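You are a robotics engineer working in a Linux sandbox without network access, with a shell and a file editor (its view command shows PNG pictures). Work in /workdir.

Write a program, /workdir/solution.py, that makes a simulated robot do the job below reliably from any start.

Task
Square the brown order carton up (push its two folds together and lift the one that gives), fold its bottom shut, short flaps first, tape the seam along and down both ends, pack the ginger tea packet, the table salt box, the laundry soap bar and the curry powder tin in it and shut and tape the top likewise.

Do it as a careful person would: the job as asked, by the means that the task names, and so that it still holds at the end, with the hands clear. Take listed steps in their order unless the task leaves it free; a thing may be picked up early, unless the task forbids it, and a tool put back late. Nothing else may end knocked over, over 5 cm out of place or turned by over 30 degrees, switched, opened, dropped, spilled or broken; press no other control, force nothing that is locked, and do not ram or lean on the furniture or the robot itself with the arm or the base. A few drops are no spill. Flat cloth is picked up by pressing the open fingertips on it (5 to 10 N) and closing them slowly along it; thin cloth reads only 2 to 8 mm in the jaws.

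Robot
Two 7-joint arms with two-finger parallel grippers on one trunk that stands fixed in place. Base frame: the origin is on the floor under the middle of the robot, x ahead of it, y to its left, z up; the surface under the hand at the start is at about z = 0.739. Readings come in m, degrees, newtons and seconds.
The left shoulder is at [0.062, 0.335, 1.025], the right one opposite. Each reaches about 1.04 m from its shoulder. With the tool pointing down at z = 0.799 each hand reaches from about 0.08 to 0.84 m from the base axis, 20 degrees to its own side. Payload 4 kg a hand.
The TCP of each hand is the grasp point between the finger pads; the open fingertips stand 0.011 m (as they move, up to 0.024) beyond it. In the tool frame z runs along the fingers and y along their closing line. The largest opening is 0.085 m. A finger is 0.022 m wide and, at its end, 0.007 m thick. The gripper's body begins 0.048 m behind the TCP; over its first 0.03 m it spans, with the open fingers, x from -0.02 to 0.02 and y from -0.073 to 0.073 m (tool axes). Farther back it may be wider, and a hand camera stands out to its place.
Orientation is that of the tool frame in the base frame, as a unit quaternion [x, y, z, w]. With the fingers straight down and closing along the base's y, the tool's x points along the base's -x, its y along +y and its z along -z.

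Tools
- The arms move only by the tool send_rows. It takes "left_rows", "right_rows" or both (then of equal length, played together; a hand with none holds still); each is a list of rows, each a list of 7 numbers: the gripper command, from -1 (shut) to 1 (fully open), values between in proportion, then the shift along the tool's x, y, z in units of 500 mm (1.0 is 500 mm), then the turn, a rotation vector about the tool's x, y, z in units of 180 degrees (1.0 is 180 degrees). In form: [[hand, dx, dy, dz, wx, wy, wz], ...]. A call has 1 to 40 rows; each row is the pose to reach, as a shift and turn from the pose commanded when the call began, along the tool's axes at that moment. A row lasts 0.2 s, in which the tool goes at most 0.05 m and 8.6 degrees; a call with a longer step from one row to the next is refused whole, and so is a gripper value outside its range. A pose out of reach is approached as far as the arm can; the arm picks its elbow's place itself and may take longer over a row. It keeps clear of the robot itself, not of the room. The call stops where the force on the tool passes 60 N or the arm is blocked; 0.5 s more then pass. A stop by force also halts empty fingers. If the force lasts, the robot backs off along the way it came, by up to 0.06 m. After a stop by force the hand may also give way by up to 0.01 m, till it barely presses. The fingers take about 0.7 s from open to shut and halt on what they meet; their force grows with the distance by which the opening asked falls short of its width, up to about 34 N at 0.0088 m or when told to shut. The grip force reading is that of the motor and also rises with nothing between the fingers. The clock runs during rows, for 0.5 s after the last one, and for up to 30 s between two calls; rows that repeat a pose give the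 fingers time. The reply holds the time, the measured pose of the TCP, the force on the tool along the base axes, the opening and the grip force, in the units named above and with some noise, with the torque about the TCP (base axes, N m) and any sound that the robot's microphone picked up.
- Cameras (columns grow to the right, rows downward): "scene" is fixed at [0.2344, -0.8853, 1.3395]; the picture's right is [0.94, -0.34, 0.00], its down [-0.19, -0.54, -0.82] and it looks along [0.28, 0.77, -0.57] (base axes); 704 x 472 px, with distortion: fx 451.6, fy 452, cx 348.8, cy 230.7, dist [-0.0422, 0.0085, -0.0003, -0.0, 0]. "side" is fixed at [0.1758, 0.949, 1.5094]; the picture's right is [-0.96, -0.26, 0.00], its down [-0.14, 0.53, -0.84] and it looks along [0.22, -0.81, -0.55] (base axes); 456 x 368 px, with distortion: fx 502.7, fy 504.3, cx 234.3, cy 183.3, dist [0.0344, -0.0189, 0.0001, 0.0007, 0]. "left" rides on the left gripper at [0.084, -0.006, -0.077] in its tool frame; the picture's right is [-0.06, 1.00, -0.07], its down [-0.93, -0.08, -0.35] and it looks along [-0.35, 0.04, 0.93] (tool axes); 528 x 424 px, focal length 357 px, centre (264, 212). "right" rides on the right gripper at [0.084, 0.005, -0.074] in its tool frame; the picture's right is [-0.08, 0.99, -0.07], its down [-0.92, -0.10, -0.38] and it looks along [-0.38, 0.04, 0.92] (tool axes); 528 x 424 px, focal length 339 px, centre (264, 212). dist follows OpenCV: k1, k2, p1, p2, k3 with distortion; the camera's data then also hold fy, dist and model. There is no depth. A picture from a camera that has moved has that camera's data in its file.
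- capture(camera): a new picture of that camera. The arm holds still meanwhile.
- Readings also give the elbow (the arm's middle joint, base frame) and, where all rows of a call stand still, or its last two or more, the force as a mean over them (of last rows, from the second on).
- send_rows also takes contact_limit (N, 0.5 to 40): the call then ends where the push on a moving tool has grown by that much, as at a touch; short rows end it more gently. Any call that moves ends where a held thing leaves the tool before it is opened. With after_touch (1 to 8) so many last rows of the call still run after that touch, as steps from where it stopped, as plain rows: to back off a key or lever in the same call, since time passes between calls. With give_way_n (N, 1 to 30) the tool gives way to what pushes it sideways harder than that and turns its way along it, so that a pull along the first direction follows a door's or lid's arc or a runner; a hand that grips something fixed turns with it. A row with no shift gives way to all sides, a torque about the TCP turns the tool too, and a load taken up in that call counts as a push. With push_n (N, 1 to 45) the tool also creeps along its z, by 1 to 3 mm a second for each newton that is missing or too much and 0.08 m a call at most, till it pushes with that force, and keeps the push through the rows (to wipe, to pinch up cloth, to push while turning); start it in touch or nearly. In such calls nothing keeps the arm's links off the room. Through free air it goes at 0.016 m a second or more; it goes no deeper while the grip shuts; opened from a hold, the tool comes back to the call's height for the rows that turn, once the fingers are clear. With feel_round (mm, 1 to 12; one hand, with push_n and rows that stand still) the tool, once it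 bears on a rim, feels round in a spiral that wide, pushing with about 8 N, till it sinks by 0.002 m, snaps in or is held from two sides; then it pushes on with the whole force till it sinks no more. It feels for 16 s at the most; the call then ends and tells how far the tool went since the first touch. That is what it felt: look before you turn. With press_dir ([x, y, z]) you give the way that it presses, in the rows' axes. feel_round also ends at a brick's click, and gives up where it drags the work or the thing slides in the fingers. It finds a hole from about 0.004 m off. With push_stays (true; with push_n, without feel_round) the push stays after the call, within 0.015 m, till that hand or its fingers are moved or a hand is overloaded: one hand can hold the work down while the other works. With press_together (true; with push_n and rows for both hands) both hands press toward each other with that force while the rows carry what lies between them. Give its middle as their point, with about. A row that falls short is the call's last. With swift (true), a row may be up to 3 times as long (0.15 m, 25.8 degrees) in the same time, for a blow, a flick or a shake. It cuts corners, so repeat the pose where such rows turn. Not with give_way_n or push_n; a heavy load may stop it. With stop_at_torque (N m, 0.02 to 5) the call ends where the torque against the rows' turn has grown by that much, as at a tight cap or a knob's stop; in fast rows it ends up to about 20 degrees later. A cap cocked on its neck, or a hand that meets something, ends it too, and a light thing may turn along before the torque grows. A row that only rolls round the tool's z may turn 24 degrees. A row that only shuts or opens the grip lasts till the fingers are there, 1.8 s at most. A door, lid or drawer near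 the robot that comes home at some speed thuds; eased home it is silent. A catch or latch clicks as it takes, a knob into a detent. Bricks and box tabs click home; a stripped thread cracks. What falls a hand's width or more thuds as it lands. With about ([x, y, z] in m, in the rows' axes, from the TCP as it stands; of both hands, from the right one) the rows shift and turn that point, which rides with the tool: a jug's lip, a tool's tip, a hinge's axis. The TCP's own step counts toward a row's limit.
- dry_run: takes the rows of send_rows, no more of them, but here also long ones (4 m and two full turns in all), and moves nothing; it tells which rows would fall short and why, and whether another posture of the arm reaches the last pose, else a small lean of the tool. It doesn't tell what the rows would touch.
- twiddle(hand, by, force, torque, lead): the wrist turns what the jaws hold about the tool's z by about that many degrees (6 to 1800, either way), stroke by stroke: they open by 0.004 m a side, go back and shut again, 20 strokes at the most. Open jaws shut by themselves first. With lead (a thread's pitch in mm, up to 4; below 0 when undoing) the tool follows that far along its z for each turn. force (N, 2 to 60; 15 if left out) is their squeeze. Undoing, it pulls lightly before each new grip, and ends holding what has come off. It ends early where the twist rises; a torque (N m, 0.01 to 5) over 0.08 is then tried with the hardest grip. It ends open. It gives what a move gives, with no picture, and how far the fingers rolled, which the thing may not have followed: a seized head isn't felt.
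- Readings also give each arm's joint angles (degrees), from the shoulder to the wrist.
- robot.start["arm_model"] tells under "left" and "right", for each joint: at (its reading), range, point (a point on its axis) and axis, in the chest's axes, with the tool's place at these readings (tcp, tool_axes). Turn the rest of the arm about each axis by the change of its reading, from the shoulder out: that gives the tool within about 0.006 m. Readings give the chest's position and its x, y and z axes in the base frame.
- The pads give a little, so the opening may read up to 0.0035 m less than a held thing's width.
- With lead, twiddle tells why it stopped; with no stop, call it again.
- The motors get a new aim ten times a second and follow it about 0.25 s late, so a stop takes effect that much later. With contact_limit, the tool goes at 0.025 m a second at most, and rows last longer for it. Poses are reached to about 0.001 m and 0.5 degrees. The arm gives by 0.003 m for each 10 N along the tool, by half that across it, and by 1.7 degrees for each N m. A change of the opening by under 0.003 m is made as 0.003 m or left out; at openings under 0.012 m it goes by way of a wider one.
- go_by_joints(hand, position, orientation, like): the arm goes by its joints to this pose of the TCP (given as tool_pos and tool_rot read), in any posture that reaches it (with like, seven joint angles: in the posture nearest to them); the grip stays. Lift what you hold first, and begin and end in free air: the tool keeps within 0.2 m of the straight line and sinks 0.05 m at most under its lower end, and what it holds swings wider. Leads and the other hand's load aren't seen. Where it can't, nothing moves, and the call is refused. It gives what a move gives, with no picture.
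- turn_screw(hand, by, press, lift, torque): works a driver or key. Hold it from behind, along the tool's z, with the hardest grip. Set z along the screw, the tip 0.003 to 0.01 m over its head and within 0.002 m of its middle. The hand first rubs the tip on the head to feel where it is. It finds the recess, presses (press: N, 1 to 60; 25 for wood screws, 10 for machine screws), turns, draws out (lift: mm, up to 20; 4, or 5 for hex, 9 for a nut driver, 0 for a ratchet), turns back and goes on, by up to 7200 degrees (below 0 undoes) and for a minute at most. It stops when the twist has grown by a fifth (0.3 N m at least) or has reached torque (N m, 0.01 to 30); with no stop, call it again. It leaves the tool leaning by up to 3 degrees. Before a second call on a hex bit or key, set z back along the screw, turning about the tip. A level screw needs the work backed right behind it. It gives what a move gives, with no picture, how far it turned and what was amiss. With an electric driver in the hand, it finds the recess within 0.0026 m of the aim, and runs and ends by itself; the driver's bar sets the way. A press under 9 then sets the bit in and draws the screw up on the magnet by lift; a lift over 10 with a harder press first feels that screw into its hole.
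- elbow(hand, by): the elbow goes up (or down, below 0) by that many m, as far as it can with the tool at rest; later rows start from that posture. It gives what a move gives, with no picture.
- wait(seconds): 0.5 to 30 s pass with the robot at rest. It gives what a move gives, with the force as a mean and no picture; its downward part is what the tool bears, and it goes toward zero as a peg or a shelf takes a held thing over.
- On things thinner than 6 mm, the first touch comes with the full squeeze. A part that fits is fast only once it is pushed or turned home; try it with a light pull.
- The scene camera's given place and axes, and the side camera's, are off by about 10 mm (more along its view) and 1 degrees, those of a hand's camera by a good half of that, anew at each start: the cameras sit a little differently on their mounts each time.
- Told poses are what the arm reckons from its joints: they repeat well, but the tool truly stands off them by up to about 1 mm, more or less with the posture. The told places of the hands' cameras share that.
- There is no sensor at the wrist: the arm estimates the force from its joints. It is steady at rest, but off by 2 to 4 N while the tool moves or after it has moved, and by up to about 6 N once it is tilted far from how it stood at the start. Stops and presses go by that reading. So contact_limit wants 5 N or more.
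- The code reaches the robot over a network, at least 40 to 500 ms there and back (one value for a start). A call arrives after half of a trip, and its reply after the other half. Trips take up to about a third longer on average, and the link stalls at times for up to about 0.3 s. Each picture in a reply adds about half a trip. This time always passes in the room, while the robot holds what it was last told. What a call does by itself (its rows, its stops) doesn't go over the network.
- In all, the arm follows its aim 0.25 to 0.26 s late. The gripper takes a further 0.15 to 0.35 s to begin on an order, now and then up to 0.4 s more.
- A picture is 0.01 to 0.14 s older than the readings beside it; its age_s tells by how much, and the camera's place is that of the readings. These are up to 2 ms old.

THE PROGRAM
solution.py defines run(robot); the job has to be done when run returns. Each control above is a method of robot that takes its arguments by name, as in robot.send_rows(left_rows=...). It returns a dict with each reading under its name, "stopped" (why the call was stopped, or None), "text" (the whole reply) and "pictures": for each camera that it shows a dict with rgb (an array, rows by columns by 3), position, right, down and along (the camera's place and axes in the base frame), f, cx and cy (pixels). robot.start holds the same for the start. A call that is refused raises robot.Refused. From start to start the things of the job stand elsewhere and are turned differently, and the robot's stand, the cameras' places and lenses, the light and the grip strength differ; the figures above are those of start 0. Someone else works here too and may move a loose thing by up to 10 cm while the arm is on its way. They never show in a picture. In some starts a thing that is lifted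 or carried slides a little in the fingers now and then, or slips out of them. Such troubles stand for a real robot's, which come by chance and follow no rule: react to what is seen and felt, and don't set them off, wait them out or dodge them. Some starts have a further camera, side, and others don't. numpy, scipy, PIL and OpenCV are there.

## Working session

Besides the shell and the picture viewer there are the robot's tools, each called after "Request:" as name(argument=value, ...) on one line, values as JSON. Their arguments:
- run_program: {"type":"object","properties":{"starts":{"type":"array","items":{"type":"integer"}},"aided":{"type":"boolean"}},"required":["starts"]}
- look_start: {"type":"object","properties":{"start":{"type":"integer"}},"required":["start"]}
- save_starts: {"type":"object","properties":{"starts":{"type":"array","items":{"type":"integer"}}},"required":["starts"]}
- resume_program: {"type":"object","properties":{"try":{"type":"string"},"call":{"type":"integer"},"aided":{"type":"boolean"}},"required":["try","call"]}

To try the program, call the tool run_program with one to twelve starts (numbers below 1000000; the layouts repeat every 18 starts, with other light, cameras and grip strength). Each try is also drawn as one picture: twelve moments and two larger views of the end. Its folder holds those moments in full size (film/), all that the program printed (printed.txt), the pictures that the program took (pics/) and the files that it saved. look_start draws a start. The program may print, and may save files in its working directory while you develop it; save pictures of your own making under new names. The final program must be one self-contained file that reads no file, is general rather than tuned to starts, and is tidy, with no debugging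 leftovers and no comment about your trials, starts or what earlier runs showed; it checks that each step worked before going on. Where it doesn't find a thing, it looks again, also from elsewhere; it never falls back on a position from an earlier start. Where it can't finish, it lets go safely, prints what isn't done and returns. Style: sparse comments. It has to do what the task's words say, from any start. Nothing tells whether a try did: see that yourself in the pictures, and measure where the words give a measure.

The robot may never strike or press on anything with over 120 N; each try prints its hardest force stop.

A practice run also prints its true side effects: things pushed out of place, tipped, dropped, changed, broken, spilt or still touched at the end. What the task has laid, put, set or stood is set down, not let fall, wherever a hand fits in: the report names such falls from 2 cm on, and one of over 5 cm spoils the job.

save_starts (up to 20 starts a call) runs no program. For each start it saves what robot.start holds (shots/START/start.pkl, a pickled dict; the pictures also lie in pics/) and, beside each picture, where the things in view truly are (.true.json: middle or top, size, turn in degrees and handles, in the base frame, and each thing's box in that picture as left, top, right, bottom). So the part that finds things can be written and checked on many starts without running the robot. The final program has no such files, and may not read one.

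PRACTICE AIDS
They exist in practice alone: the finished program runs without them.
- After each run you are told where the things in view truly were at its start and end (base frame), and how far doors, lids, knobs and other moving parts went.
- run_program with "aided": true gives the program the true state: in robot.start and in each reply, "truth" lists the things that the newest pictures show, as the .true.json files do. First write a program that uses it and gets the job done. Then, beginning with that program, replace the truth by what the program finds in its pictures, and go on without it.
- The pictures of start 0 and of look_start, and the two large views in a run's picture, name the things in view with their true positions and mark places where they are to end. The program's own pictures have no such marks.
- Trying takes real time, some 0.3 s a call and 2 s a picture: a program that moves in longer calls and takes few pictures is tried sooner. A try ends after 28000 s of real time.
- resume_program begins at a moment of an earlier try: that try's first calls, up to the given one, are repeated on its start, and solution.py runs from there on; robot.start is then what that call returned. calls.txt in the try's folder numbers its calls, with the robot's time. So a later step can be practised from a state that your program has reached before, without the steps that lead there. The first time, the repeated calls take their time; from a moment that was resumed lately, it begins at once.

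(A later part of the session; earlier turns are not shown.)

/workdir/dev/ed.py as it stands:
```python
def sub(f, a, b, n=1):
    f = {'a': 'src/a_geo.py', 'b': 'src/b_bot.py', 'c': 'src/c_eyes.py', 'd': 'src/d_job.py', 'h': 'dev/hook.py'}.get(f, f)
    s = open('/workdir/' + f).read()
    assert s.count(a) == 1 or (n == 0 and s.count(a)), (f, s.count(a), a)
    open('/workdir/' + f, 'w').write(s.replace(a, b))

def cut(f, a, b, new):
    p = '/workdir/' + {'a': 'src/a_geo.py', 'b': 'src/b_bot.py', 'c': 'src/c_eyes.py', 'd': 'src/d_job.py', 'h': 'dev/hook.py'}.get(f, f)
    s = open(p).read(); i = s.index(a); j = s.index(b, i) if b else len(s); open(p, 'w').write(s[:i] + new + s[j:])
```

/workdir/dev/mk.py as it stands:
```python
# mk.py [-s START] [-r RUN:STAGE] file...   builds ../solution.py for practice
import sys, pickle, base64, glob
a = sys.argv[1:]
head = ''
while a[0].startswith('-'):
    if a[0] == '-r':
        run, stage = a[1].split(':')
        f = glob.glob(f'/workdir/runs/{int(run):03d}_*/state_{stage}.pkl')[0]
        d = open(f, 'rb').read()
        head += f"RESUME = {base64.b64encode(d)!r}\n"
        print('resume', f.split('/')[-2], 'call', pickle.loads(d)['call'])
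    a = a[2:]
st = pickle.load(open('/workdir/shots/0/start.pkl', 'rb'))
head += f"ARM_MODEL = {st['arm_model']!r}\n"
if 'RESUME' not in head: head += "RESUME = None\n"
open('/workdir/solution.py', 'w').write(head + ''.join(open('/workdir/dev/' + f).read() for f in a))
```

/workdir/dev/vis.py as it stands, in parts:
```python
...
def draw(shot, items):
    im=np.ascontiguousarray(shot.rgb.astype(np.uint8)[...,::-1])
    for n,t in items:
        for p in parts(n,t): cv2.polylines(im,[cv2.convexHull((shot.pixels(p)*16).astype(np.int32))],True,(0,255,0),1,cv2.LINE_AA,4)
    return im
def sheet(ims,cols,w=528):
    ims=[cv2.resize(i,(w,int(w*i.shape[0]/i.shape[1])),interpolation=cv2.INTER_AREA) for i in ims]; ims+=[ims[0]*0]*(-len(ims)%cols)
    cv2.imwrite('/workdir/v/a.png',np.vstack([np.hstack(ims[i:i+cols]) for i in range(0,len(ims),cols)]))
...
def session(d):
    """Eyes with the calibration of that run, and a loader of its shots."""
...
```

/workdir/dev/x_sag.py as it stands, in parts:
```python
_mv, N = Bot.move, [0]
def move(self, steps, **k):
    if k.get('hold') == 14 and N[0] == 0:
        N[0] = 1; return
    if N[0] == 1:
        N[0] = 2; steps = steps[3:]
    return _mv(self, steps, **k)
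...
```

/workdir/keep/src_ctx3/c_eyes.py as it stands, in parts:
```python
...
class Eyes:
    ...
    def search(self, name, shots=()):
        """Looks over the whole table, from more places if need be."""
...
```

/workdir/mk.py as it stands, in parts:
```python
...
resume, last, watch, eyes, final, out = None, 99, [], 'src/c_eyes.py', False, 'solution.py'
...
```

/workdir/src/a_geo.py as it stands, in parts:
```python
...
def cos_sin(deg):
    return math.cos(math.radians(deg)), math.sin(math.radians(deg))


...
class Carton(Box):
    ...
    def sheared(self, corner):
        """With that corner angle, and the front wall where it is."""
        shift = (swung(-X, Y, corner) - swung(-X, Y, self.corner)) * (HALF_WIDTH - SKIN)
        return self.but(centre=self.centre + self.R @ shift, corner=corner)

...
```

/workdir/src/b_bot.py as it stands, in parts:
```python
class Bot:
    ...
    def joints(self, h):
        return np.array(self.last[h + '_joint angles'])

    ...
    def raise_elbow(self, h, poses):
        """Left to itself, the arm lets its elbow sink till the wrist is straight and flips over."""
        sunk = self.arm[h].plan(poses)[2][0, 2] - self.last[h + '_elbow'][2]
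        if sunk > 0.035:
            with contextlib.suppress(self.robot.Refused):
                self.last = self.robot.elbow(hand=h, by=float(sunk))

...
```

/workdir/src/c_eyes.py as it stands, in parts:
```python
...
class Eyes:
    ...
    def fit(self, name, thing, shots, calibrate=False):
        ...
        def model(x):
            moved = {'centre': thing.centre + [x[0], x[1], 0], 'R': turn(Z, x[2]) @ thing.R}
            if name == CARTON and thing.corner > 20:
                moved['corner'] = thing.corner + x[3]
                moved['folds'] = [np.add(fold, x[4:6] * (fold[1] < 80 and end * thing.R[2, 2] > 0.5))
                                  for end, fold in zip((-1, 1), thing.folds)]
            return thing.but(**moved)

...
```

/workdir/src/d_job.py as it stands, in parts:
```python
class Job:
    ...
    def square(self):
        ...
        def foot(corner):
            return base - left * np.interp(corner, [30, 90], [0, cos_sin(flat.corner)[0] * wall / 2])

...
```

Request:
resume_program(try="069_start3013", call=112, aided=true)

```text
start 3013: the program ran to its end; ended at 911 s after 251 calls; force stops 0; side effects: none; picture: runs/074_start3013/film.png
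truly, at the start (base frame, m): brown order carton middle [0.705, -0.191, 0.746], turned -84.0 degrees; ginger tea packet middle [0.674, 0.065, 0.762], turned -55.0 degrees; brown order carton inside top [0.66, -0.195, 0.823], turned -84.0 degrees; table salt box middle [0.537, -0.019, 0.764], turned 150.0 degrees; laundry soap bar middle [0.547, 0.211, 0.761], turned 70.0 degrees; curry powder tin middle [0.438, -0.111, 0.765], turned 37.0 degrees; brown order carton back bottom flap middle [0.631, -0.349, 0.755], turned to 0.0 degrees (shut 90.0, open 0.0); brown order carton front bottom flap middle [0.616, -0.2, 0.746], turned to 0.0 degrees (shut 90.0, open 0.0); brown order carton right bottom flap middle [0.638, -0.378, 0.749], turned to -0.0 degrees (shut 90.0, open 0.0); brown order carton left bottom flap middle [0.617, -0.169, 0.753], turned to 0.0 degrees (shut 90.0, open 0.0); brown order carton back wall middle [0.719, -0.34, 0.755], turned to 178.0 degrees (shut 90.0, open 0.0); brown order carton right wall middle [0.722, -0.37, 0.749], turned to 2.0 degrees (shut 90.0, open 0.0); brown order carton left wall middle [0.702, -0.161, 0.753], turned to 2.0 degrees (shut 90.0, open 0.0)
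truly, at the end (base frame, m): brown order carton middle [0.474, -0.067, 0.797], turned 20.0 degrees; ginger tea packet middle [0.75, 0.11, 0.762], turned -45.0 degrees; brown order carton inside top [0.5, -0.139, 0.752], turned 20.0 degrees; table salt box middle [0.42, 0.221, 0.764], turned 180.0 degrees; laundry soap bar middle [0.547, 0.211, 0.761], turned 70.0 degrees; curry powder tin middle [0.609, 0.35, 0.765], turned 37.0 degrees; brown order carton front top flap middle [0.474, -0.068, 0.886], turned to 1.0 degrees (shut 90.0, open 0.0); brown order carton back top flap middle [0.525, -0.211, 0.886], turned to 0.6 degrees (shut 90.0, open 0.0); brown order carton left top flap middle [0.399, -0.176, 0.882], turned to -0.0 degrees (shut 90.0, open 0.0); brown order carton right top flap middle [0.6, -0.103, 0.882], turned to -0.1 degrees (shut 90.0, open 0.0); brown order carton back wall middle [0.526, -0.212, 0.797], turned to 89.8 degrees (shut 90.0, open 0.0); brown order carton left wall middle [0.399, -0.176, 0.797], turned to 90.2 degrees (shut 90.0, open 0.0); brown order carton right wall middle [0.6, -0.103, 0.797], turned to 90.2 degrees (shut 90.0, open 0.0); brown order carton front bottom flap middle [0.487, -0.103, 0.746], turned to 90.2 degrees (shut 90.0, open 0.0); brown order carton back bottom flap middle [0.513, -0.176, 0.746], turned to 90.2 degrees (shut 90.0, open 0.0); brown order carton right bottom flap middle [0.564, -0.116, 0.75], turned to 89.9 degrees (shut 90.0, open 0.0)
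truly, parts that move: brown order carton back bottom flap turns from 90 (shut) to 0 (open) degrees: 0 at the start, 0 to 90.3 on the way, 90.2 at the end; brown order carton front bottom flap turns from 90 (shut) to 0 (open) degrees: 0 at the start, -1.4 to 90.6 on the way, 90.2 at the end; brown order carton right bottom flap turns from 90 (shut) to 0 (open) degrees: -0 at the start, -0.1 to 94.3 on the way, 89.9 at the end; brown order carton left bottom flap turns from 90 (shut) to 0 (open) degrees: 0 at the start, -0.1 to 94.1 on the way, 89.9 at the end; brown order carton back wall turns from 90 (shut) to 0 (open) degrees: 178 at the start, 46.7 to 178 on the way, 89.8 at the end; brown order carton right wall turns from 90 (shut) to 0 (open) degrees: 2 at the start, 2 to 133.3 on the way, 90.2 at the end; brown order carton left wall turns from 90 (shut) to 0 (open) degrees: 2 at the start, 2 to 133.3 on the way, 90.2 at the end; brown order carton left top flap turns from 90 (shut) to 0 (open) degrees: 0 at the start, 0 to 0.2 on the way, -0 at the end
reached 10 end setbacks 0
```

```bash
cd /workdir && sed 's/ gap[0-9]* g[0-9]*//g; s/  */ /g' runs/074_start3013/log.txt | grep "LEFT\|elbow\|go_by\|Setback\|=====\|find.*brown" | cut -c1-150 | head -40; python3 dev/sum.py 074 | cut -c1-200
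```

```text
===== 3 square the carton up call 112 cpu 0
114 261s square:travel elbow |l F[ 0 -1 0] q[ -6 26 -19 95 -46 59 102] 
 find 141 s76 s77 s82 s67 f39 f50 f51 f11 brown orde err [ 4. -1. -10.9] dy0.7 corner 46.4 folds [0. 0. 0. 0.] | rw:45 [0.516, -0.116, 0.746] y-90.0 t
 find 159 s70 s71 s78 s78 f28 f55 f87 f87 s73 s73 s79 s77 f22 f41 f93 f93 brown orde err [ 0.8 0.3 -1.8] dy0.2 corner 37.3 folds [0. 0. 0. 0.] | rw:36
 find 174 s80 s83 s74 s77 f74 f48 f29 f29 brown orde err [-0.3 -0.8 -0.1] dy0.4 corner 83.6 folds [0. 0. 0. 0.] | rw:83 [0.516, -0.219, 0.746] y-90.0 
===== 4 turn it bottom up call 174 cpu 8
177 430s tumble:travel elbow |l F[ 1 -2 1] q[ 7 61 -10 114 -115 72 60] 
 find 196 s83 s49 s55 s56 f88 f34 f36 f30 brown orde err [ 0.2 -1.1 -1. ] dy0.0 corner 90.3 folds [1. 1. 0. 0.] | rw:90 [0.424, -0.14, 0.871] y-90.0 t
===== 5 line it up call 196 cpu 10
205 509s achieve:travel elbow |l F[ 1 -1 -1] q[ -8 21 -22 79 -40 74 86] 
 find 208 s76 s66 f71 f72 brown orde err [ 0.8 -0.9 -1. ] dy0.3 corner 89.6 folds [1. 1. 0. 0.] | rw:90 [0.473, -0.067, 0.871] y-160.0 t90 moved [ 0. 
===== 6 shut and tape the bottom call 208 cpu 11
 find 234 s58 f77 brown orde err [-0.7 -0.8 -1. ] dy-1.0 corner 90.4 folds [90. 90. 0. 0.] | rbf:90 fbf:90 bbf:88 rw:90 lbf:90 ftf:-3 btf:4 [0.475, -0
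LEFT before [-0.6 2. 14.4] [ 0.001 -0.002 0.014] [ 0. -0.001 0. ]
237 605s take_gun: elbow |r F[ 1 -1 -2] 
LEFT after [-0.9 2.06 14.47] [ 0.001 -0.002 0.014] [ 0. -0. -0.]
239 610s seize:travel elbow |r F[ 0 2 -2] q[-20 44 22 43 -27 81 50] 
 find 284 s82 s72 f87 f84 brown orde err [ 0.6 -0.4 -1. ] dy0.1 corner 89.4 folds [90. 90. 0. 0.] | fbf:90 rbf:90 bbf:90 lbf:90 rw:90 [0.475, -0.065, 
===== 7 put the tape gun aside call 284 cpu 15
 find 292 s82 f87 brown orde err [ 0.9 -0.5 -1. ] dy0.1 corner 89.4 folds [90. 90. 0. 0.] | fbf:90 rbf:90 bbf:90 lbf:90 rw:90 [0.475, -0.065, 0.871] y
===== 8 turn it upright call 292 cpu 16
316 795s achieve:travel elbow |r F[ 2 -1 2] q[-39 24 -30 71 -25 97 147] 
 find 318 s82 s76 f70 f36 brown orde err [-0.5 -0.1 -2. ] dy-28.9 corner 90.1 folds [90. 90. 0. 0.] | rw:90 rbf:90 bbf:90 fbf:90 lbf:90 [0.502, -0.064
332 831s achieve:travel elbow |l F[0 1 1] q[ -15 89 -71 62 -175 -77 37] 
334 835s achieve:travel elbow |l F[ 2 -1 0] q[ -17 77 -74 68 -175 -75 71] 
336 840s achieve:travel elbow |l F[ 3 -1 1] q[ -20 66 -73 74 -175 -70 124] 
338 844s achieve:travel elbow |l F[ 0 -1 -1] q[ -22 58 -76 79 -172 -66 175] 
342 860s achieve:travel go_by_joints |l F[ 0 -2 -1] q[ 10 18 -4 84 -42 75 126] 
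 find 350 s83 s71 f84 f24 brown orde err [ 0.9 -0.5 -2.5] dy0.1 corner 90.2 folds [90. 90. 1. 1.] | rw:90 bbf:90 fbf:90 lbf:90 [0.504, -0.063, 0.797] 
===== 9 line it up again call 350 cpu 19
 find 361 s83 s83 f77 f77 brown orde err [ 0.5 -0.2 -2.5] dy-0.0 corner 90.2 folds [90. 90. 1. 1.] | rw:90 fbf:90 bbf:90 rbf:90 [0.474, -0.067, 0.797]
===== 10 end call 361 cpu 20
## 074_start3013 layout 7
[3] 135 303s square:ease) |l F[0 -2 -2] gap0 g35 d[0 -2 0] |r F[0 1 2] gap85 g0 d[1 18 -53] stopped in row 5 (right hand): the held thing left the tool
[3] find 141 s76 s77 s82 s67 f39 f50 f51 f11 brown orde err [4. -1. -10.9] dy0.7 corner 46.4 folds [0. 0. 0. 0.] moved [6. -19.] 0
[3] confirm 145 brown orde f77/6
[3] find 159 s70 s71 s78 s78 f28 f55 f87 f87 s73 s73 s79 s77 f22 f41 f93 f93 brown orde err [0.8 0.3 -1.8] dy0.2 corner 37.3 folds [0. 0. 0. 0.] moved [-5. -47.] 0
[6] LEFT before [-0.6 2. 14.4] [0.001 -0.002 0.014] [0. -0.001 0. ]
[6] 238 607s take_gun: wait
[6] LEFT after [-0.9 2.06 14.47] [0.001 -0.002 0.014] [0. -0. -0.]
   felt 0.5 -0.4 tape _......:...:.....S| time 909s
```

```bash
cd /workdir && python3 - <<'E'
exec(open('dev/ed.py').read())
sub('d', "np.interp(corner, [30, 90], [0, cos_sin(flat.corner)[0] * wall / 2])", "np.interp(corner, [max(30, flat.corner), 90], [0, cos_sin(flat.corner)[0] * wall / 2])")
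sub('c', """                moved['corner'] = thing.corner + x[3]
""", """                moved['corner'] = thing.corner + x[3]
                moved['centre'][2] = thing.sheared(moved['corner']).centre[2]
""")
E
sed 's/ gap[0-9]* g[0-9]*//g; s/ F\[[^]]*\]//g; s/  */ /g' runs/074_start3013/log.txt | sed -n '/^===== 8/,/^332/p' | grep -v "|r q" | cut -c1-130
```

```text
===== 8 turn it upright call 292 cpu 16
 best tumble motion [(64, (0, 0))] 
296 745s tumble:travel |l q[ 6 17 -4 93 -54 71 90] 
297 748s tumble:travel |l q[ 8 16 -2 110 -72 59 53] 
298 750s tumble:travel |l q[ 13 15 -2 122 -89 45 8] 
299 752s tumble:travel |l q[ 27 18 3 127 -108 30 -32] 
300 754s tumble:travel |l q[ 28 23 4 129 -117 34 -21] 
301 755s tumble:bot.move(near) |l |r 
302 758s tumble:bot.move(close, pace=0.005, hold=2 |l d[-1 3 0] |r d[ 2 -4 -1] 
303 765s tumble:why = bot.attempt(carry, pace=0.01 |l d[ 1 4 -1] |r d[ 0 -4 -2] 
304 768s tumble:bot.move(release, pace=0.005) |l |r 
305 770s tumble:bot.move(leave) |l |r 
306 772s achieve:travel |l q[ 5 63 -9 60 -51 101 -81] 
307 775s achieve:travel |l q[ 2 50 -18 66 -41 92 -28] 
308 777s achieve:travel |l q[ -4 40 -29 71 -31 83 23] 
309 779s achieve:travel |l q[-12 30 -42 76 -23 75 74] 
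310 781s achieve:travel |l q[-20 25 -52 79 -20 70 108] 
 find 318 s82 s76 f70 f36 brown orde err [-0.5 -0.1 -2. ] dy-28.9 corner 90.1 folds [90. 90. 0. 0.] | rw:90 rbf:90 bbf:90 fbf:90 l
 best tumble motion [(24, (0, 0))] 
323 808s tumble:travel |l q[-23 31 -46 96 -42 56 84] 
324 810s tumble:travel |l q[-22 37 -42 112 -70 40 59] 
325 813s tumble:travel |l q[ -16 40 -41 122 -110 27 42] 
326 814s tumble:travel |l q[ -13 41 -41 123 -124 21 32] 
327 816s tumble:bot.move(near) |l |r 
328 819s tumble:bot.move(close, pace=0.005, hold=2 |l d[1 4 0] |r d[ 1 -4 -1] 
329 824s tumble:why = bot.attempt(carry, pace=0.01 |l d[1 4 0] |r d[ 0 -4 -1] 
330 827s tumble:bot.move(release, pace=0.005) |l |r 
331 829s tumble:bot.move(leave) |l |r 
 !! way view 100170 lS100002q6=95@3/21
332 831s achieve:travel elbow |l q[ -15 89 -71 62 -175 -77 37] 
```

```bash
cd /workdir && python3 - <<'E'
exec(open('dev/ed.py').read())
sub('b', "        if sunk > 0.035:", "        if sunk > (0.008 if 0 < self.joints(h)[5] < 60 else 0.035):")
E
cat > dev/flips.py <<'E'
import glob,re,sys
for d in sorted(glob.glob(f'/workdir/runs/{sys.argv[1]}*/log.txt')):
    st=0; out=[]; L=open(d).read().split('\n'); prev={}
    for k,l in enumerate(L):
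        if l.startswith('====='): st=int(l.split()[1])
        q=re.search(r'\|(\w) .* q\[(.*?)\]',l)
        if 'go_by_joints' in l: out.append(f'{st}GO{q[1]}({l.split()[0]} {l.split()[2][:6]} {prev[q[1]][5]})')
        if q: prev[q[1]]=q[2].split()
        if 'tumble:bot.move(near)' in l: out.append(f"{st}T{prev['l'][5]}/{prev['r'][5]}")
    print(d.split('start')[1][:-8],'elbows',sum(' elbow ' in l for l in L),' '.join(out)[:200])
E
./mk.py
```

```text
(no output)
```

Request:
run_program(starts=[3006,3007,3010,3011,3012], aided=true)

```text
start 3006: the program ran to its end; ended at 1270 s after 525 calls; force stops 0; side effects: none; picture: runs/075_start3006/film.png
truly, at the start (base frame, m): brown order carton middle [0.46, -0.254, 0.74], turned -91.0 degrees; ginger tea packet middle [0.32, 0.086, 0.757], turned -19.0 degrees; brown order carton inside top [0.416, -0.253, 0.817], turned -91.0 degrees; table salt box middle [0.578, 0.218, 0.759], turned 7.0 degrees; laundry soap bar middle [0.47, -0.008, 0.756], turned -162.0 degrees; curry powder tin middle [0.416, 0.238, 0.76], turned 12.0 degrees; brown order carton left wall middle [0.461, -0.224, 0.747], turned to 2.0 degrees (shut 90.0, open 0.0); brown order carton back wall middle [0.456, -0.404, 0.75], turned to 178.0 degrees (shut 90.0, open 0.0); brown order carton left bottom flap middle [0.376, -0.222, 0.747], turned to 0.0 degrees (shut 90.0, open 0.0); brown order carton left top flap middle [0.546, -0.226, 0.747], turned to 0.0 degrees (shut 90.0, open 0.0); brown order carton front bottom flap middle [0.371, -0.252, 0.74], turned to 0.0 degrees (shut 90.0, open 0.0); brown order carton front top flap middle [0.549, -0.257, 0.74], turned to 0.0 degrees (shut 90.0, open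 0.0); brown order carton back bottom flap middle [0.367, -0.402, 0.75], turned to 0.0 degrees (shut 90.0, open 0.0); brown order carton back top flap middle [0.545, -0.407, 0.75], turned to 0.0 degrees (shut 90.0, open 0.0); brown order carton right wall middle [0.456, -0.435, 0.743], turned to 2.0 degrees (shut 90.0, open 0.0); brown order carton right bottom flap middle [0.371, -0.432, 0.743], turned to -0.0 degrees (shut 90.0, open 0.0)
truly, at the end (base frame, m): brown order carton middle [0.47, -0.068, 0.791], turned 13.0 degrees; ginger tea packet middle [0.453, -0.152, 0.804], turned -76.0 degrees; brown order carton inside top [0.488, -0.143, 0.746], turned 13.0 degrees; table salt box middle [0.454, -0.152, 0.766], turned -76.0 degrees; curry powder tin middle [0.528, -0.135, 0.801], turned 15.0 degrees; brown order carton back top flap middle [0.501, -0.18, 0.842], turned to 90.2 degrees (shut 90.0, open 0.0); brown order carton left top flap middle [0.423, -0.157, 0.838], turned to 90.0 degrees (shut 90.0, open 0.0); brown order carton front top flap middle [0.479, -0.105, 0.842], turned to 90.3 degrees (shut 90.0, open 0.0); brown order carton right top flap middle [0.557, -0.128, 0.838], turned to 90.0 degrees (shut 90.0, open 0.0); brown order carton back wall middle [0.51, -0.217, 0.791], turned to 91.9 degrees (shut 90.0, open 0.0); brown order carton left wall middle [0.386, -0.168, 0.791], turned to 88.1 degrees (shut 90.0, open 0.0); brown order carton right wall middle [0.594, -0.118, 0.791], turned to 88.1 degrees (shut 90.0, open 0.0); brown order carton left bottom flap middle [0.423, -0.157, 0.744], turned to 89.7 degrees (shut 90.0, open 0.0); brown order carton back bottom flap middle [0.501, -0.18, 0.74], turned to 90.0 degrees (shut 90.0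, open 0.0); brown order carton front bottom flap middle [0.479, -0.105, 0.74], turned to 90.0 degrees (shut 90.0, open 0.0); red tape gun middle [0.466, -0.605, 0.768], turned 53.0 degrees
truly, parts that move: brown order carton left wall turns from 90 (shut) to 0 (open) degrees: 2 at the start, 2 to 132.4 on the way, 88.1 at the end; brown order carton back wall turns from 90 (shut) to 0 (open) degrees: 178 at the start, 47.6 to 178 on the way, 91.9 at the end; brown order carton left bottom flap turns from 90 (shut) to 0 (open) degrees: 0 at the start, -0.3 to 94.4 on the way, 89.7 at the end; brown order carton left top flap turns from 90 (shut) to 0 (open) degrees: 0 at the start, -1.4 to 96.3 on the way, 90 at the end; brown order carton front bottom flap turns from 90 (shut) to 0 (open) degrees: 0 at the start, 0 to 90.5 on the way, 90 at the end; brown order carton front top flap turns from 90 (shut) to 0 (open) degrees: 0 at the start, -78.4 to 90.5 on the way, 90.3 at the end; brown order carton back bottom flap turns from 90 (shut) to 0 (open) degrees: 0 at the start, -1.3 to 90.3 on the way, 90 at the end; brown order carton back top flap turns from 90 (shut) to 0 (open) degrees: 0 at the start, -80.1 to 90.3 on the way, 90.2 at the end
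reached 14 end setbacks 0

start 3007: the program ran to its end; ended at 1710 s after 827 calls; force stops 0; side effects: none; picture: runs/075_start3007/film.png
truly, at the start (base frame, m): brown order carton middle [0.392, -0.12, 0.741], turned -107.0 degrees; ginger tea packet middle [0.412, 0.117, 0.757], turned 32.0 degrees; brown order carton inside top [0.35, -0.107, 0.818], turned -107.0 degrees; table salt box middle [0.573, 0.209, 0.759], turned 16.0 degrees; laundry soap bar middle [0.558, 0.103, 0.756], turned -152.0 degrees; curry powder tin middle [0.43, 0.287, 0.76], turned 84.0 degrees; brown order carton back top flap middle [0.434, -0.289, 0.75], turned to 0.0 degrees (shut 90.0, open 0.0); brown order carton front top flap middle [0.477, -0.145, 0.741], turned to 0.0 degrees (shut 90.0, open 0.0); brown order carton left top flap middle [0.482, -0.115, 0.747], turned to 0.0 degrees (shut 90.0, open 0.0); brown order carton right top flap middle [0.421, -0.316, 0.743], turned to -0.0 degrees (shut 90.0, open 0.0); brown order carton back wall middle [0.349, -0.263, 0.75], turned to 178.0 degrees (shut 90.0, open 0.0); carton leaflet middle [0.731, -0.244, 0.872], turned -85.0 degrees; brown order carton left wall middle [0.401, -0.091, 0.747], turned to 2.0 degrees (shut 90.0, open 0.0); brown order carton right wall middle [0.34, -0.292, 0.743], turned to 2.0 degrees (shut 90.0, open 0.0); brown order carton back bottom flap middle [0.264, -0.237, 0.75], turned to 0.0 degrees (shut 90.0, open 0.0); brown order carton front bottom flap middle [0.307, -0.094, 0.741], turned to 0.0 degrees (shut 90.0, open 0.0)
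truly, at the end (base frame, m): brown order carton middle [0.41, -0.073, 0.866], turned -155.0 degrees; ginger tea packet middle [0.311, 0.21, 0.757], turned 45.0 degrees; brown order carton inside top [0.442, -0.142, 0.91], turned -155.0 degrees; table salt box middle [0.573, 0.209, 0.759], turned 16.0 degrees; laundry soap bar middle [0.561, 0.34, 0.756], turned 180.0 degrees; curry powder tin middle [0.43, 0.287, 0.76], turned 84.0 degrees; brown order carton back bottom flap middle [0.462, -0.186, 0.94], turned to 50.6 degrees (shut 90.0, open 0.0); brown order carton front bottom flap middle [0.423, -0.1, 0.94], turned to 51.7 degrees (shut 90.0, open 0.0); brown order carton left bottom flap middle [0.504, -0.114, 0.914], turned to 87.3 degrees (shut 90.0, open 0.0); brown order carton right bottom flap middle [0.38, -0.172, 0.914], turned to 87.2 degrees (shut 90.0, open 0.0); brown order carton back wall middle [0.474, -0.213, 0.866], turned to 90.4 degrees (shut 90.0, open 0.0); brown order carton left wall middle [0.539, -0.098, 0.866], turned to 89.6 degrees (shut 90.0, open 0.0); brown order carton right wall middle [0.345, -0.188, 0.866], turned to 89.6 degrees (shut 90.0, open 0.0); brown order carton front top flap middle [0.41, -0.073, 0.777], turned to 0.8 degrees (shut 90.0, open 0.0); brown order carton back top flap middle [0.474, -0.213, 0.777], turned to 0.0 degrees (shut 90.0, open 0.0); brown order carton left top flap middle [0.539, -0.098, 0.781], turned to -0.0 degrees (shut 90.0, open 0.0)
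truly, parts that move: brown order carton back top flap turns from 90 (shut) to 0 (open) degrees: 0 at the start, -0.7 to 4.5 on the way, 0 at the end; brown order carton front top flap turns from 90 (shut) to 0 (open) degrees: 0 at the start, -3.8 to 1.2 on the way, 0.8 at the end; brown order carton left top flap turns from 90 (shut) to 0 (open) degrees: 0 at the start, 0 to 0 on the way, -0 at the end; brown order carton right top flap turns from 90 (shut) to 0 (open) degrees: -0 at the start, -0 to -0 on the way, -0 at the end; brown order carton back wall turns from 90 (shut) to 0 (open) degrees: 178 at the start, 45.1 to 178 on the way, 90.4 at the end; brown order carton left wall turns from 90 (shut) to 0 (open) degrees: 2 at the start, 2 to 134.9 on the way, 89.6 at the end; brown order carton right wall turns from 90 (shut) to 0 (open) degrees: 2 at the start, 2 to 134.9 on the way, 89.6 at the end; brown order carton back bottom flap turns from 90 (shut) to 0 (open) degrees: 0 at the start, 0 to 90.3 on the way, 50.6 at the end
reached 6 shut and tape the bottom setbacks 25

start 3010: the program ran to its end; ended at 1222 s after 568 calls; force stops 0; side effects: none; picture: runs/075_start3010/film.png
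truly, at the start (base frame, m): brown order carton middle [0.524, -0.236, 0.738], turned -125.0 degrees; ginger tea packet middle [0.403, -0.032, 0.754], turned 13.0 degrees; brown order carton inside top [0.488, -0.21, 0.814], turned -125.0 degrees; table salt box middle [0.563, 0.045, 0.756], turned 36.0 degrees; laundry soap bar middle [0.346, -0.173, 0.753], turned -132.0 degrees; curry powder tin middle [0.617, -0.013, 0.757], turned 144.0 degrees; brown order carton back top flap middle [0.511, -0.409, 0.747], turned to 0.0 degrees (shut 90.0, open 0.0); brown order carton right top flap middle [0.49, -0.432, 0.74], turned to -0.0 degrees (shut 90.0, open 0.0); brown order carton back wall middle [0.438, -0.358, 0.747], turned to 178.0 degrees (shut 90.0, open 0.0); brown order carton right wall middle [0.421, -0.383, 0.74], turned to 2.0 degrees (shut 90.0, open 0.0); brown order carton right bottom flap middle [0.351, -0.334, 0.74], turned to -0.0 degrees (shut 90.0, open 0.0); brown order carton back bottom flap middle [0.365, -0.307, 0.747], turned to 0.0 degrees (shut 90.0, open 0.0); brown order carton front top flap middle [0.597, -0.287, 0.738], turned to 0.0 degrees (shut 90.0, open 0.0); brown order carton left top flap middle [0.611, -0.26, 0.744], turned to 0.0 degrees (shut 90.0, open 0.0); red tape gun middle [0.506, -0.734, 0.765], turned -28.0 degrees; carton leaflet middle [0.793, -0.333, 0.869], turned -96.0 degrees
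truly, at the end (base frame, m): brown order carton middle [0.472, -0.029, 0.788], turned 13.0 degrees; ginger tea packet middle [0.454, -0.112, 0.761], turned -77.0 degrees; brown order carton inside top [0.489, -0.104, 0.744], turned 13.0 degrees; table salt box middle [0.451, -0.112, 0.799], turned -77.0 degrees; laundry soap bar middle [0.527, -0.097, 0.76], turned -77.0 degrees; curry powder tin middle [0.528, -0.096, 0.798], turned 166.0 degrees; brown order carton back top flap middle [0.499, -0.142, 0.839], turned to 89.9 degrees (shut 90.0, open 0.0); brown order carton front top flap middle [0.48, -0.067, 0.839], turned to 90.3 degrees (shut 90.0, open 0.0); brown order carton left top flap middle [0.422, -0.119, 0.835], turned to 90.0 degrees (shut 90.0, open 0.0); brown order carton back wall middle [0.507, -0.179, 0.788], turned to 90.8 degrees (shut 90.0, open 0.0); brown order carton right top flap middle [0.557, -0.09, 0.835], turned to 90.0 degrees (shut 90.0, open 0.0); brown order carton left wall middle [0.385, -0.127, 0.788], turned to 89.2 degrees (shut 90.0, open 0.0); brown order carton right wall middle [0.594, -0.081, 0.788], turned to 89.2 degrees (shut 90.0, open 0.0); brown order carton back bottom flap middle [0.499, -0.142, 0.738], turned to 90.0 degrees (shut 90.0, open 0.0); brown order carton left bottom flap middle [0.422, -0.119, 0.741], turned to 89.7 degrees (shut 90.0, open 0.0); brown order carton front bottom flap middle [0.48, -0.067, 0.738], turned to 90.0 degrees (shut 90.0, open 0.0)
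truly, parts that move: brown order carton back top flap turns from 90 (shut) to 0 (open) degrees: 0 at the start, -78.2 to 90.3 on the way, 89.9 at the end; brown order carton right top flap turns from 90 (shut) to 0 (open) degrees: -0 at the start, -2.2 to 95.3 on the way, 90 at the end; brown order carton back wall turns from 90 (shut) to 0 (open) degrees: 178 at the start, 46.4 to 178 on the way, 90.8 at the end; brown order carton right wall turns from 90 (shut) to 0 (open) degrees: 2 at the start, 2 to 133.6 on the way, 89.2 at the end; brown order carton right bottom flap turns from 90 (shut) to 0 (open) degrees: -0 at the start, -0.4 to 95.2 on the way, 89.7 at the end; brown order carton back bottom flap turns from 90 (shut) to 0 (open) degrees: 0 at the start, 0 to 90.3 on the way, 90 at the end; brown order carton front top flap turns from 90 (shut) to 0 (open) degrees: 0 at the start, -77.3 to 90.6 on the way, 90.3 at the end; brown order carton left top flap turns from 90 (shut) to 0 (open) degrees: 0 at the start, -2.1 to 97.2 on the way, 90 at the end
reached 14 end setbacks 0

start 3011: the program ran to its end; ended at 1476 s after 634 calls; force stops 0; side effects: none; picture: runs/075_start3011/film.png
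truly, at the start (base frame, m): brown order carton middle [0.375, -0.137, 0.732], turned -92.0 degrees; ginger tea packet middle [0.41, 0.251, 0.748], turned 75.0 degrees; brown order carton inside top [0.331, -0.136, 0.809], turned -92.0 degrees; table salt box middle [0.355, 0.041, 0.75], turned 12.0 degrees; laundry soap bar middle [0.481, 0.03, 0.747], turned 22.0 degrees; curry powder tin middle [0.458, 0.099, 0.751], turned 11.0 degrees; brown order carton back top flap middle [0.459, -0.29, 0.741], turned to 0.0 degrees (shut 90.0, open 0.0); brown order carton front top flap middle [0.464, -0.141, 0.732], turned to 0.0 degrees (shut 90.0, open 0.0); brown order carton left top flap middle [0.461, -0.11, 0.739], turned to 0.0 degrees (shut 90.0, open 0.0); brown order carton right top flap middle [0.454, -0.32, 0.735], turned to -0.0 degrees (shut 90.0, open 0.0); brown order carton back wall middle [0.37, -0.287, 0.741], turned to 178.0 degrees (shut 90.0, open 0.0); carton leaflet middle [0.715, -0.126, 0.863], turned -99.0 degrees; brown order carton left wall middle [0.376, -0.107, 0.739], turned to 2.0 degrees (shut 90.0, open 0.0); brown order carton right wall middle [0.369, -0.318, 0.735], turned to 2.0 degrees (shut 90.0, open 0.0); brown order carton back bottom flap middle [0.281, -0.284, 0.741], turned to 0.0 degrees (shut 90.0, open 0.0); brown order carton front bottom flap middle [0.287, -0.134, 0.732], turned to 0.0 degrees (shut 90.0, open 0.0)
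truly, at the end (base frame, m): brown order carton middle [0.403, -0.042, 0.783], turned 29.0 degrees; ginger tea packet middle [0.409, -0.128, 0.755], turned 119.0 degrees; brown order carton inside top [0.44, -0.109, 0.738], turned 29.0 degrees; table salt box middle [0.408, -0.127, 0.793], turned -61.0 degrees; laundry soap bar middle [0.474, -0.091, 0.754], turned -61.0 degrees; curry powder tin middle [0.474, -0.091, 0.792], turned -61.0 degrees; brown order carton left top flap middle [0.381, -0.143, 0.83], turned to 90.0 degrees (shut 90.0, open 0.0); brown order carton back top flap middle [0.459, -0.143, 0.833], turned to 90.1 degrees (shut 90.0, open 0.0); brown order carton right top flap middle [0.5, -0.076, 0.83], turned to 90.0 degrees (shut 90.0, open 0.0); brown order carton front top flap middle [0.421, -0.076, 0.833], turned to 90.3 degrees (shut 90.0, open 0.0); brown order carton left wall middle [0.347, -0.162, 0.783], turned to 89.9 degrees (shut 90.0, open 0.0); brown order carton back wall middle [0.478, -0.176, 0.783], turned to 90.1 degrees (shut 90.0, open 0.0); brown order carton right wall middle [0.534, -0.057, 0.783], turned to 89.9 degrees (shut 90.0, open 0.0); brown order carton left bottom flap middle [0.381, -0.143, 0.736], turned to 89.7 degrees (shut 90.0, open 0.0); brown order carton back bottom flap middle [0.459, -0.143, 0.732], turned to 90.0 degrees (shut 90.0, open 0.0); brown order carton front bottom flap middle [0.421, -0.076, 0.732], turned to 90.0 degrees (shut 90.0, open 0.0)
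truly, parts that move: brown order carton back top flap turns from 90 (shut) to 0 (open) degrees: 0 at the start, -79.7 to 90.3 on the way, 90.1 at the end; brown order carton front top flap turns from 90 (shut) to 0 (open) degrees: 0 at the start, -78.6 to 90.7 on the way, 90.3 at the end; brown order carton left top flap turns from 90 (shut) to 0 (open) degrees: 0 at the start, -0.5 to 95.1 on the way, 90 at the end; brown order carton right top flap turns from 90 (shut) to 0 (open) degrees: -0 at the start, -1.5 to 95.6 on the way, 90 at the end; brown order carton back wall turns from 90 (shut) to 0 (open) degrees: 178 at the start, 46.5 to 178 on the way, 90.1 at the end; brown order carton left wall turns from 90 (shut) to 0 (open) degrees: 2 at the start, 2 to 133.5 on the way, 89.9 at the end; brown order carton right wall turns from 90 (shut) to 0 (open) degrees: 2 at the start, 2 to 133.5 on the way, 89.9 at the end; brown order carton back bottom flap turns from 90 (shut) to 0 (open) degrees: 0 at the start, 0 to 90.3 on the way, 90 at the end
reached 14 end setbacks 3

start 3012: the program ran to its end; ended at 1282 s after 483 calls; force stops 0; side effects: none; picture: runs/075_start3012/film.png
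truly, at the start (base frame, m): brown order carton middle [0.42, -0.046, 0.745], turned -95.0 degrees; ginger tea packet middle [0.264, 0.173, 0.761], turned 92.0 degrees; brown order carton inside top [0.375, -0.042, 0.822], turned -95.0 degrees; table salt box middle [0.597, 0.105, 0.763], turned -129.0 degrees; laundry soap bar middle [0.379, 0.14, 0.76], turned -148.0 degrees; curry powder tin middle [0.613, 0.211, 0.764], turned 2.0 degrees; brown order carton back top flap middle [0.495, -0.203, 0.754], turned to 0.0 degrees (shut 90.0, open 0.0); brown order carton back wall middle [0.407, -0.196, 0.754], turned to 178.0 degrees (shut 90.0, open 0.0); brown order carton front top flap middle [0.508, -0.054, 0.745], turned to 0.0 degrees (shut 90.0, open 0.0); brown order carton back bottom flap middle [0.318, -0.188, 0.754], turned to 0.0 degrees (shut 90.0, open 0.0); brown order carton left top flap middle [0.507, -0.024, 0.751], turned to 0.0 degrees (shut 90.0, open 0.0); brown order carton left wall middle [0.422, -0.016, 0.751], turned to 2.0 degrees (shut 90.0, open 0.0); brown order carton front bottom flap middle [0.331, -0.039, 0.745], turned to 0.0 degrees (shut 90.0, open 0.0); brown order carton left bottom flap middle [0.338, -0.009, 0.751], turned to 0.0 degrees (shut 90.0, open 0.0); carton leaflet middle [0.779, -0.025, 0.876], turned -87.0 degrees; red tape gun middle [0.477, -0.49, 0.772], turned -15.0 degrees
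truly, at the end (base frame, m): brown order carton middle [0.474, -0.064, 0.795], turned 13.0 degrees; ginger tea packet middle [0.458, -0.149, 0.768], turned 103.0 degrees; brown order carton inside top [0.491, -0.139, 0.751], turned 13.0 degrees; table salt box middle [0.456, -0.15, 0.806], turned 103.0 degrees; laundry soap bar middle [0.531, -0.132, 0.767], turned 103.0 degrees; curry powder tin middle [0.531, -0.131, 0.805], turned -14.0 degrees; brown order carton front top flap middle [0.483, -0.101, 0.846], turned to 90.3 degrees (shut 90.0, open 0.0); brown order carton back top flap middle [0.506, -0.175, 0.846], turned to 90.2 degrees (shut 90.0, open 0.0); brown order carton left top flap middle [0.427, -0.152, 0.842], turned to 90.0 degrees (shut 90.0, open 0.0); brown order carton right top flap middle [0.561, -0.124, 0.842], turned to 90.0 degrees (shut 90.0, open 0.0); brown order carton back wall middle [0.514, -0.213, 0.795], turned to 92.3 degrees (shut 90.0, open 0.0); brown order carton left wall middle [0.39, -0.162, 0.795], turned to 87.7 degrees (shut 90.0, open 0.0); brown order carton right wall middle [0.598, -0.114, 0.795], turned to 87.7 degrees (shut 90.0, open 0.0); brown order carton front bottom flap middle [0.483, -0.101, 0.745], turned to 90.0 degrees (shut 90.0, open 0.0); red tape gun middle [0.479, -0.494, 0.772], turned -15.0 degrees; brown order carton left bottom flap middle [0.427, -0.152, 0.749], turned to 89.7 degrees (shut 90.0, open 0.0)
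truly, parts that move: brown order carton back top flap turns from 90 (shut) to 0 (open) degrees: 0 at the start, -80.4 to 90.3 on the way, 90.2 at the end; brown order carton back wall turns from 90 (shut) to 0 (open) degrees: 178 at the start, 47.4 to 178 on the way, 92.3 at the end; brown order carton front top flap turns from 90 (shut) to 0 (open) degrees: 0 at the start, -79.1 to 90.5 on the way, 90.3 at the end; brown order carton back bottom flap turns from 90 (shut) to 0 (open) degrees: 0 at the start, 0 to 90.3 on the way, 90 at the end; brown order carton left top flap turns from 90 (shut) to 0 (open) degrees: 0 at the start, -3 to 98 on the way, 90 at the end; brown order carton left wall turns from 90 (shut) to 0 (open) degrees: 2 at the start, 2 to 132.6 on the way, 87.7 at the end; brown order carton front bottom flap turns from 90 (shut) to 0 (open) degrees: 0 at the start, 0 to 90.4 on the way, 90 at the end; brown order carton left bottom flap turns from 90 (shut) to 0 (open) degrees: 0 at the start, -0.1 to 93.9 on the way, 89.7 at the end
reached 14 end setbacks 0
```

```bash
cd /workdir && python3 dev/flips.py 075; python3 dev/sum.py 075 | cut -c1-200
```

```text
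3006 elbows 14 4T71/66 8T31/73 8T60/54
3007 elbows 21 4T67/81
3010 elbows 15 4T60/80 8T30/85 8T43/73 8GOl(344 achiev -117)
3011 elbows 16 4T66/101 8GOl(372 tumble 28) 8T20/92 8T15/60 8GOl(417 achiev -118)
3012 elbows 16 4T71/76 8T54/76 8T57/67
## 075_start3006 layout 0
[0] station [0.49 -0.14 0.759] 195 95 flat [0.459 -0.329 0.745] in the way 2
[4] 136 315s tumble:travel |l F[-7 1 3] gap85 g0 q[-20 42 -43 93 -40 62 85]
[4] 137 317s tumble:travel |l F[-10 2 1] gap85 g0 q[-23 58 -39 108 -68 52 65]
[4] 138 319s tumble:travel elbow |l F[-8 1 2] gap85 g0 q[-3 50 -8 108 -82 74 71]
[4] 139 321s tumble:travel |l F[-9 0 2] gap85 g0 q[-3 60 -11 121 -105 71 54]
[4] 149 345s achieve:travel |l F[-8 0 3] gap85 g0 q[-7 48 -13 95 -63 77 -33]
[8] 266 627s tumble:travel |l F[-7 1 0] gap85 g0 q[-1 19 -10 99 -57 68 90]
[8] 267 629s tumble:travel |l F[-7 2 2] gap85 g0 q[1 22 -8 114 -76 58 57]
[8] find 287 s96 s83 f84 f25 brown orde err [0.6 -1.1 -1.9] dy-3.9 corner 88.0 folds [90. 90. 0. 0.] moved [1. -2.] 1
[8] 289 681s tumble:travel elbow |l F[-7 1 1] gap85 g0 q[-6 29 -18 94 -54 72 96]
[8] 290 684s tumble:travel |l F[-8 1 2] gap85 g0 q[-7 40 -15 109 -77 66 69]
[8] 291 686s tumble:travel |l F[-8 2 2] gap85 g0 q[-4 47 -17 123 -107 57 42]
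[8] 293 689s tumble:travel |l F[-7 2 1] gap85 g0 q[2 46 -10 125 -112 60 36]
[8] 303 714s achieve:travel |l F[-8 0 2] gap85 g0 q[-1 62 -14 79 -55 80 -48]
[8] 304 717s achieve:travel |l F[-8 1 1] gap85 g0 q[-4 58 -22 72 -44 82 -7]
[11] 428 1045s pack:travel |l F[-8 2 -1] gap85 g0 q[-7 22 -21 94 -45 62 96]
   felt -1.5 0.6 -1.3 tape _.....:....:.._...S|_.......:...:....S| time 1268s
## 075_start3007 layout 1
[0] station [0.44 -0.14 0.759] 205 80 flat [0.371 -0.192 0.745] in the way 2
[6] GUN droop 11.2 slide -5 bias [0. 0.] true: nose +3.1 centre [-0. -0. 3.]
[6] GUN droop 75.7 slide -220 bias [0. 0.] true: nose +67.5 centre [-239. -1. 35.]
[6] !! way tape 33330 rS32662q6=130@12/14
[6] Setback: the right hand cannot get there: it found no way there; nothing moved
[6] 217 524s put:bot.attempt(raised(place, -0.001), |r F[-4 -3 -6] gap22 g20 d[-5 -1 19] stopped in row 7 (right hand): CONTACT
[6] find 251 s19 s32 f23 s9 s11 s9 s11 s10 s11 s10 s10 s22 s23 s11 s10 red tape g at [0.364 -0.592 0.768] y34 moved [0. 0.] 0
[6] Setback: the red tape gun is not to be seen
[6] find 276 s14 s32 f21 s8 s11 s10 s11 s12 s11 s10 s9 s22 s23 s10 s11 red tape g at [0.364 -0.592 0.768] y34 moved [0. 0.] 0
[6] Setback: the red tape gun is not to be seen
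[6] find 301 s3 s12 s8 s12 s9 s10 s10 s12 s10 s10 s22 s23 s11 s10 red tape g at [0.364 -0.592 0.768] y34 moved [0. 0.] 0
[6] Setback: the red tape gun is not to be seen
[6] find 327 s15 s30 f23 s9 s11 s10 s11 s10 s11 s9 s9 s22 s23 s11 s11 red tape g at [0.364 -0.592 0.768] y34 moved [0. 0.] 0
[6] Setback: the red tape gun is not to be seen
[6] find 355 s13 s30 f18 s10 s12 s10 s11 s10 s11 s10 s10 s22 s11 s11 s10 red tape g at [0.364 -0.592 0.768] y34 moved [0. 0.] 0
[6] Setback: the red tape gun is not to be seen
[6] Setback: trying again did not help
[6] find 388 s12 s24 s8 s11 s10 s10 s10 s10 s10 s10 s21 s24 s10 s10 red tape g at [0.364 -0.592 0.768] y34 moved [0. 0.] 0
[6] Setback: the red tape gun is not to be seen
[6] find 416 s13 s27 s10 s11 s10 s11 s10 s9 s10 s11 s22 s23 s11 s11 red tape g at [0.364 -0.592 0.768] y34 moved [0. 0.] 0
[6] Setback: the red tape gun is not to be seen
[6] find 443 s-6 s12 s9 s12 s9 s11 s10 s12 s10 s10 s21 s23 s11 s11 red tape g at [0.364 -0.592 0.768] y34 moved [0. 0.] 0
[6] Setback: the red tape gun is not to be seen
[6] find 469 s19 s33 f21 s10 s12 s9 s11 s10 s8 s10 s10 s22 s23 s11 s11 red tape g at [0.364 -0.592 0.768] y34 moved [0. 0.] 0
[6] Setback: the red tape gun is not to be seen
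[6] find 501 s13 s30 s8 s12 s10 s12 s10 s10 s9 s10 s21 s23 s10 s10 red tape g at [0.364 -0.592 0.768] y34 moved [0. 0.] 0
[6] Setback: the red tape gun is not to be seen
[6] Setback: trying again did not help
[6] find 536 s14 s27 s8 s11 s9 s12 s10 s10 s9 s10 s21 s22 s10 s11 red tape g at [0.364 -0.592 0.768] y34 moved [0. 0.] 0
[6] Setback: the red tape gun is not to be seen
[6] find 564 s13 s28 s8 s11 s9 s11 s9 s11 s9 s11 s22 s28 s10 s10 red tape g at [0.364 -0.592 0.768] y34 moved [0. 0.] 0
[6] Setback: the red tape gun is not to be seen
[6] find 593 s14 s31 f24 s8 s12 s10 s11 s9 s12 s10 s11 s23 s22 s11 s10 red tape g at [0.364 -0.592 0.768] y34 moved [0. 0.] 0
[6] Setback: the red tape gun is not to be seen
[6] find 624 s11 s29 s10 s12 s9 s10 s10 s9 s9 s11 s22 s23 s10 s11 red tape g at [0.364 -0.592 0.768] y34 moved [0. 0.] 0
[6] Setback: the red tape gun is not to be seen
[6] find 654 s12 s28 s9 s11 s10 s11 s10 s9 s9 s10 s22 s23 s11 s11 red tape g at [0.364 -0.592 0.768] y34 moved [0. 0.] 0
[6] Setback: the red tape gun is not to be seen
[6] Setback: trying again did not help
[6] find 694 s12 s27 s10 s11 s9 s12 s9 s11 s10 s10 s22 s22 s10 s10 red tape g at [0.364 -0.592 0.768] y34 moved [0. 0.] 0
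[6] Setback: the red tape gun is not to be seen
[6] find 720 s14 s30 f22 s10 s12 s9 s12 s10 s11 s10 s10 s22 s23 s10 s10 red tape g at [0.364 -0.592 0.768] y34 moved [0. 0.] 0
[6] Setback: the red tape gun is not to be seen
[6] find 750 s17 s31 f25 s8 s11 s10 s11 s9 s11 s10 s8 s21 s11 s11 s10 red tape g at [0.364 -0.592 0.768] y34 moved [0. 0.] 0
[6] Setback: the red tape gun is not to be seen
[6] find 778 s9 s26 s8 s12 s9 s12 s9 s9 s9 s10 s23 s28 s11 s11 red tape g at [0.364 -0.592 0.768] y34 moved [0. 0.] 0
[6] Setback: the red tape gun is not to be seen
[6] find 808 s-1 s11 s8 s12 s9 s12 s10 s9 s9 s11 s21 s22 s11 s10 red tape g at [0.364 -0.592 0.768] y34 moved [0. 0.] 0
[6] Setback: the red tape gun is not to be seen
[6] Setback: trying again did not help
[6] FAILED Traceback (most recent call last):
[6] <run_path>.Trouble: trying again did not help
   felt -1.2 0.8 -1.3 tape  time 1709s
## 075_start3010 layout 4
[0] station [0.5 -0.14 0.756] 195 90 flat [0.481 -0.296 0.742] in the way 4
[1] 92 174s put:bot.attempt(raised(place, -0.001), |l F[-3 -2 3] gap49 g17 d[0 -1 7] stopped in row 8 (left hand): CONTACT
[10] find 386 s85 s71 f94 f52 brown orde err [0.5 -0.2 -1.8] dy0.3 corner 89.2 folds [90. 90. 0. -40.] moved [-9. 33.] 1
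[11] 467 1012s put:bot.attempt(raised(place, -0.001), |l F[-2 -1 2] gap49 g16 d[1 -1 8] stopped in row 17 (left hand): CONTACT
[12] GUN droop 4.2 slide 2 bias [0 0] true: nose +4.3 centre [2. -1. 2.]
[12] GUN droop 2.5 slide 1 bias [0 0] true: nose +2.6 centre [1. -1. 2.]
[12] GUN droop 3.7 slide 2 bias [0 0] true: nose +3.6 centre [3. -1. 2.]
   felt -4.2 0.6 -1.1 tape ......:...:.._...S|_......:...:.....S| time 1221s
## 075_start3011 layout 5
[0] station [0.44 -0.11 0.75] 210 70 flat [0.372 -0.211 0.737] in the way 3
[1] find 78 s81 s69 s83 f78 f22 f78 table salt err [9.6 0.9 22.9] dy-0.2 moved [10. 1.] 0
[1] Setback: the fingers missed the table salt box
[1] confirm 108 table salt f62/9
[1] Setback: the table salt box has moved
[1] confirm 129 table salt f64/10
[1] Setback: the fingers missed the curry powder tin
[1] find 160 s98 s99 curry powd err [-0.1 0. 0.4] dy-10.0 moved [-3. 78.] 0
[6] GUN droop 1.8 slide -5 bias [-2.4 -0.2] true: nose +1.9 centre [2. -1. 1.]
   felt -9.6 0.2 -1.4 tape _......:...:.....S|___........:..:....S| time 1474s
## 075_start3012 layout 6
[0] station [0.5 -0.14 0.763] 195 90 flat [0.412 -0.121 0.749] in the way 2
[4] best tumble motion [(1074, (0, 0))] rS324q6=111@16/17,r8-tape-1@1/17
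[6] GUN droop 21.4 slide -11 bias [-2.5 -0.6] true: nose -1.3 centre [0. -1. 1.]
[6] GUN droop 21.9 slide -11 bias [-2.5 -0.6] true: nose -1.7 centre [-1. -0. 1.]
[6] GUN droop 22.1 slide -11 bias [-2.5 -0.6] true: nose -1.9 centre [-0. -1. 0.]
[12] GUN droop 21.5 slide -11 bias [-2.6 0.5] true: nose -0.8 centre [-1. -1. 1.]
[12] GUN droop 21.7 slide -11 bias [-2.6 0.5] true: nose -1.5 centre [-2. -1. -0.]
[12] GUN droop 21.7 slide -11 bias [-2.6 0.5] true: nose -1.6 centre [-2. -1. 0.]
   felt 3.0 0.3 -1.0 tape __.....:.... 7/5/RR/-1 8/5/R/-1 10/4/R/0 ___. 8/4/R/1 10/4/R/0 S|___._......:...: 7/5/R/0 __..S| 9/4/RR/1 S| time 1280s
```

```bash
cd /workdir; cat > /tmp/g5.py <<'E'
exec(open('/workdir/dev/vis.py').read())
ims=[]
for d,pick in (('075_start3007',slice(0,3)),('075_start3010',slice(4,7))):
    e,shot,ns=session(d); L=open(f'/workdir/runs/{d}/log.txt').read().split('\n'); N=[]
    for k,l in enumerate(L):
        if 'GUN droop' in l:
            p=[x for x in L[:k] if x[:1].isdigit()][-1]; n=int(p.split()[0])+1
            N+=[n-2]*('lift' in p)+[n]
    for n in N[pick]:
        s=shot(n)
        core = cv2.morphologyEx(s.light + s.hue[..., 0] / 2, cv2.MORPH_BLACKHAT, np.ones((25, 25))) > 0.18
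        red = cv2.medianBlur(np.uint8((s.hue[..., 0] - s.hue[..., 1] > 0.35) & ~core), 31)
        im=draw(s,[]); cv2.drawContours(im,cv2.findContours(red, cv2.RETR_EXTERNAL, cv2.CHAIN_APPROX_SIMPLE)[0],-1,(0,255,0),1)
        cv2.putText(im,f'{d[-4:]} {n}',(5,20),0,0.7,(255,255,255),2); ims.append(im)
sheet(ims,3,400)
E
python3 /tmp/g5.py
```

```text
(no output)
```

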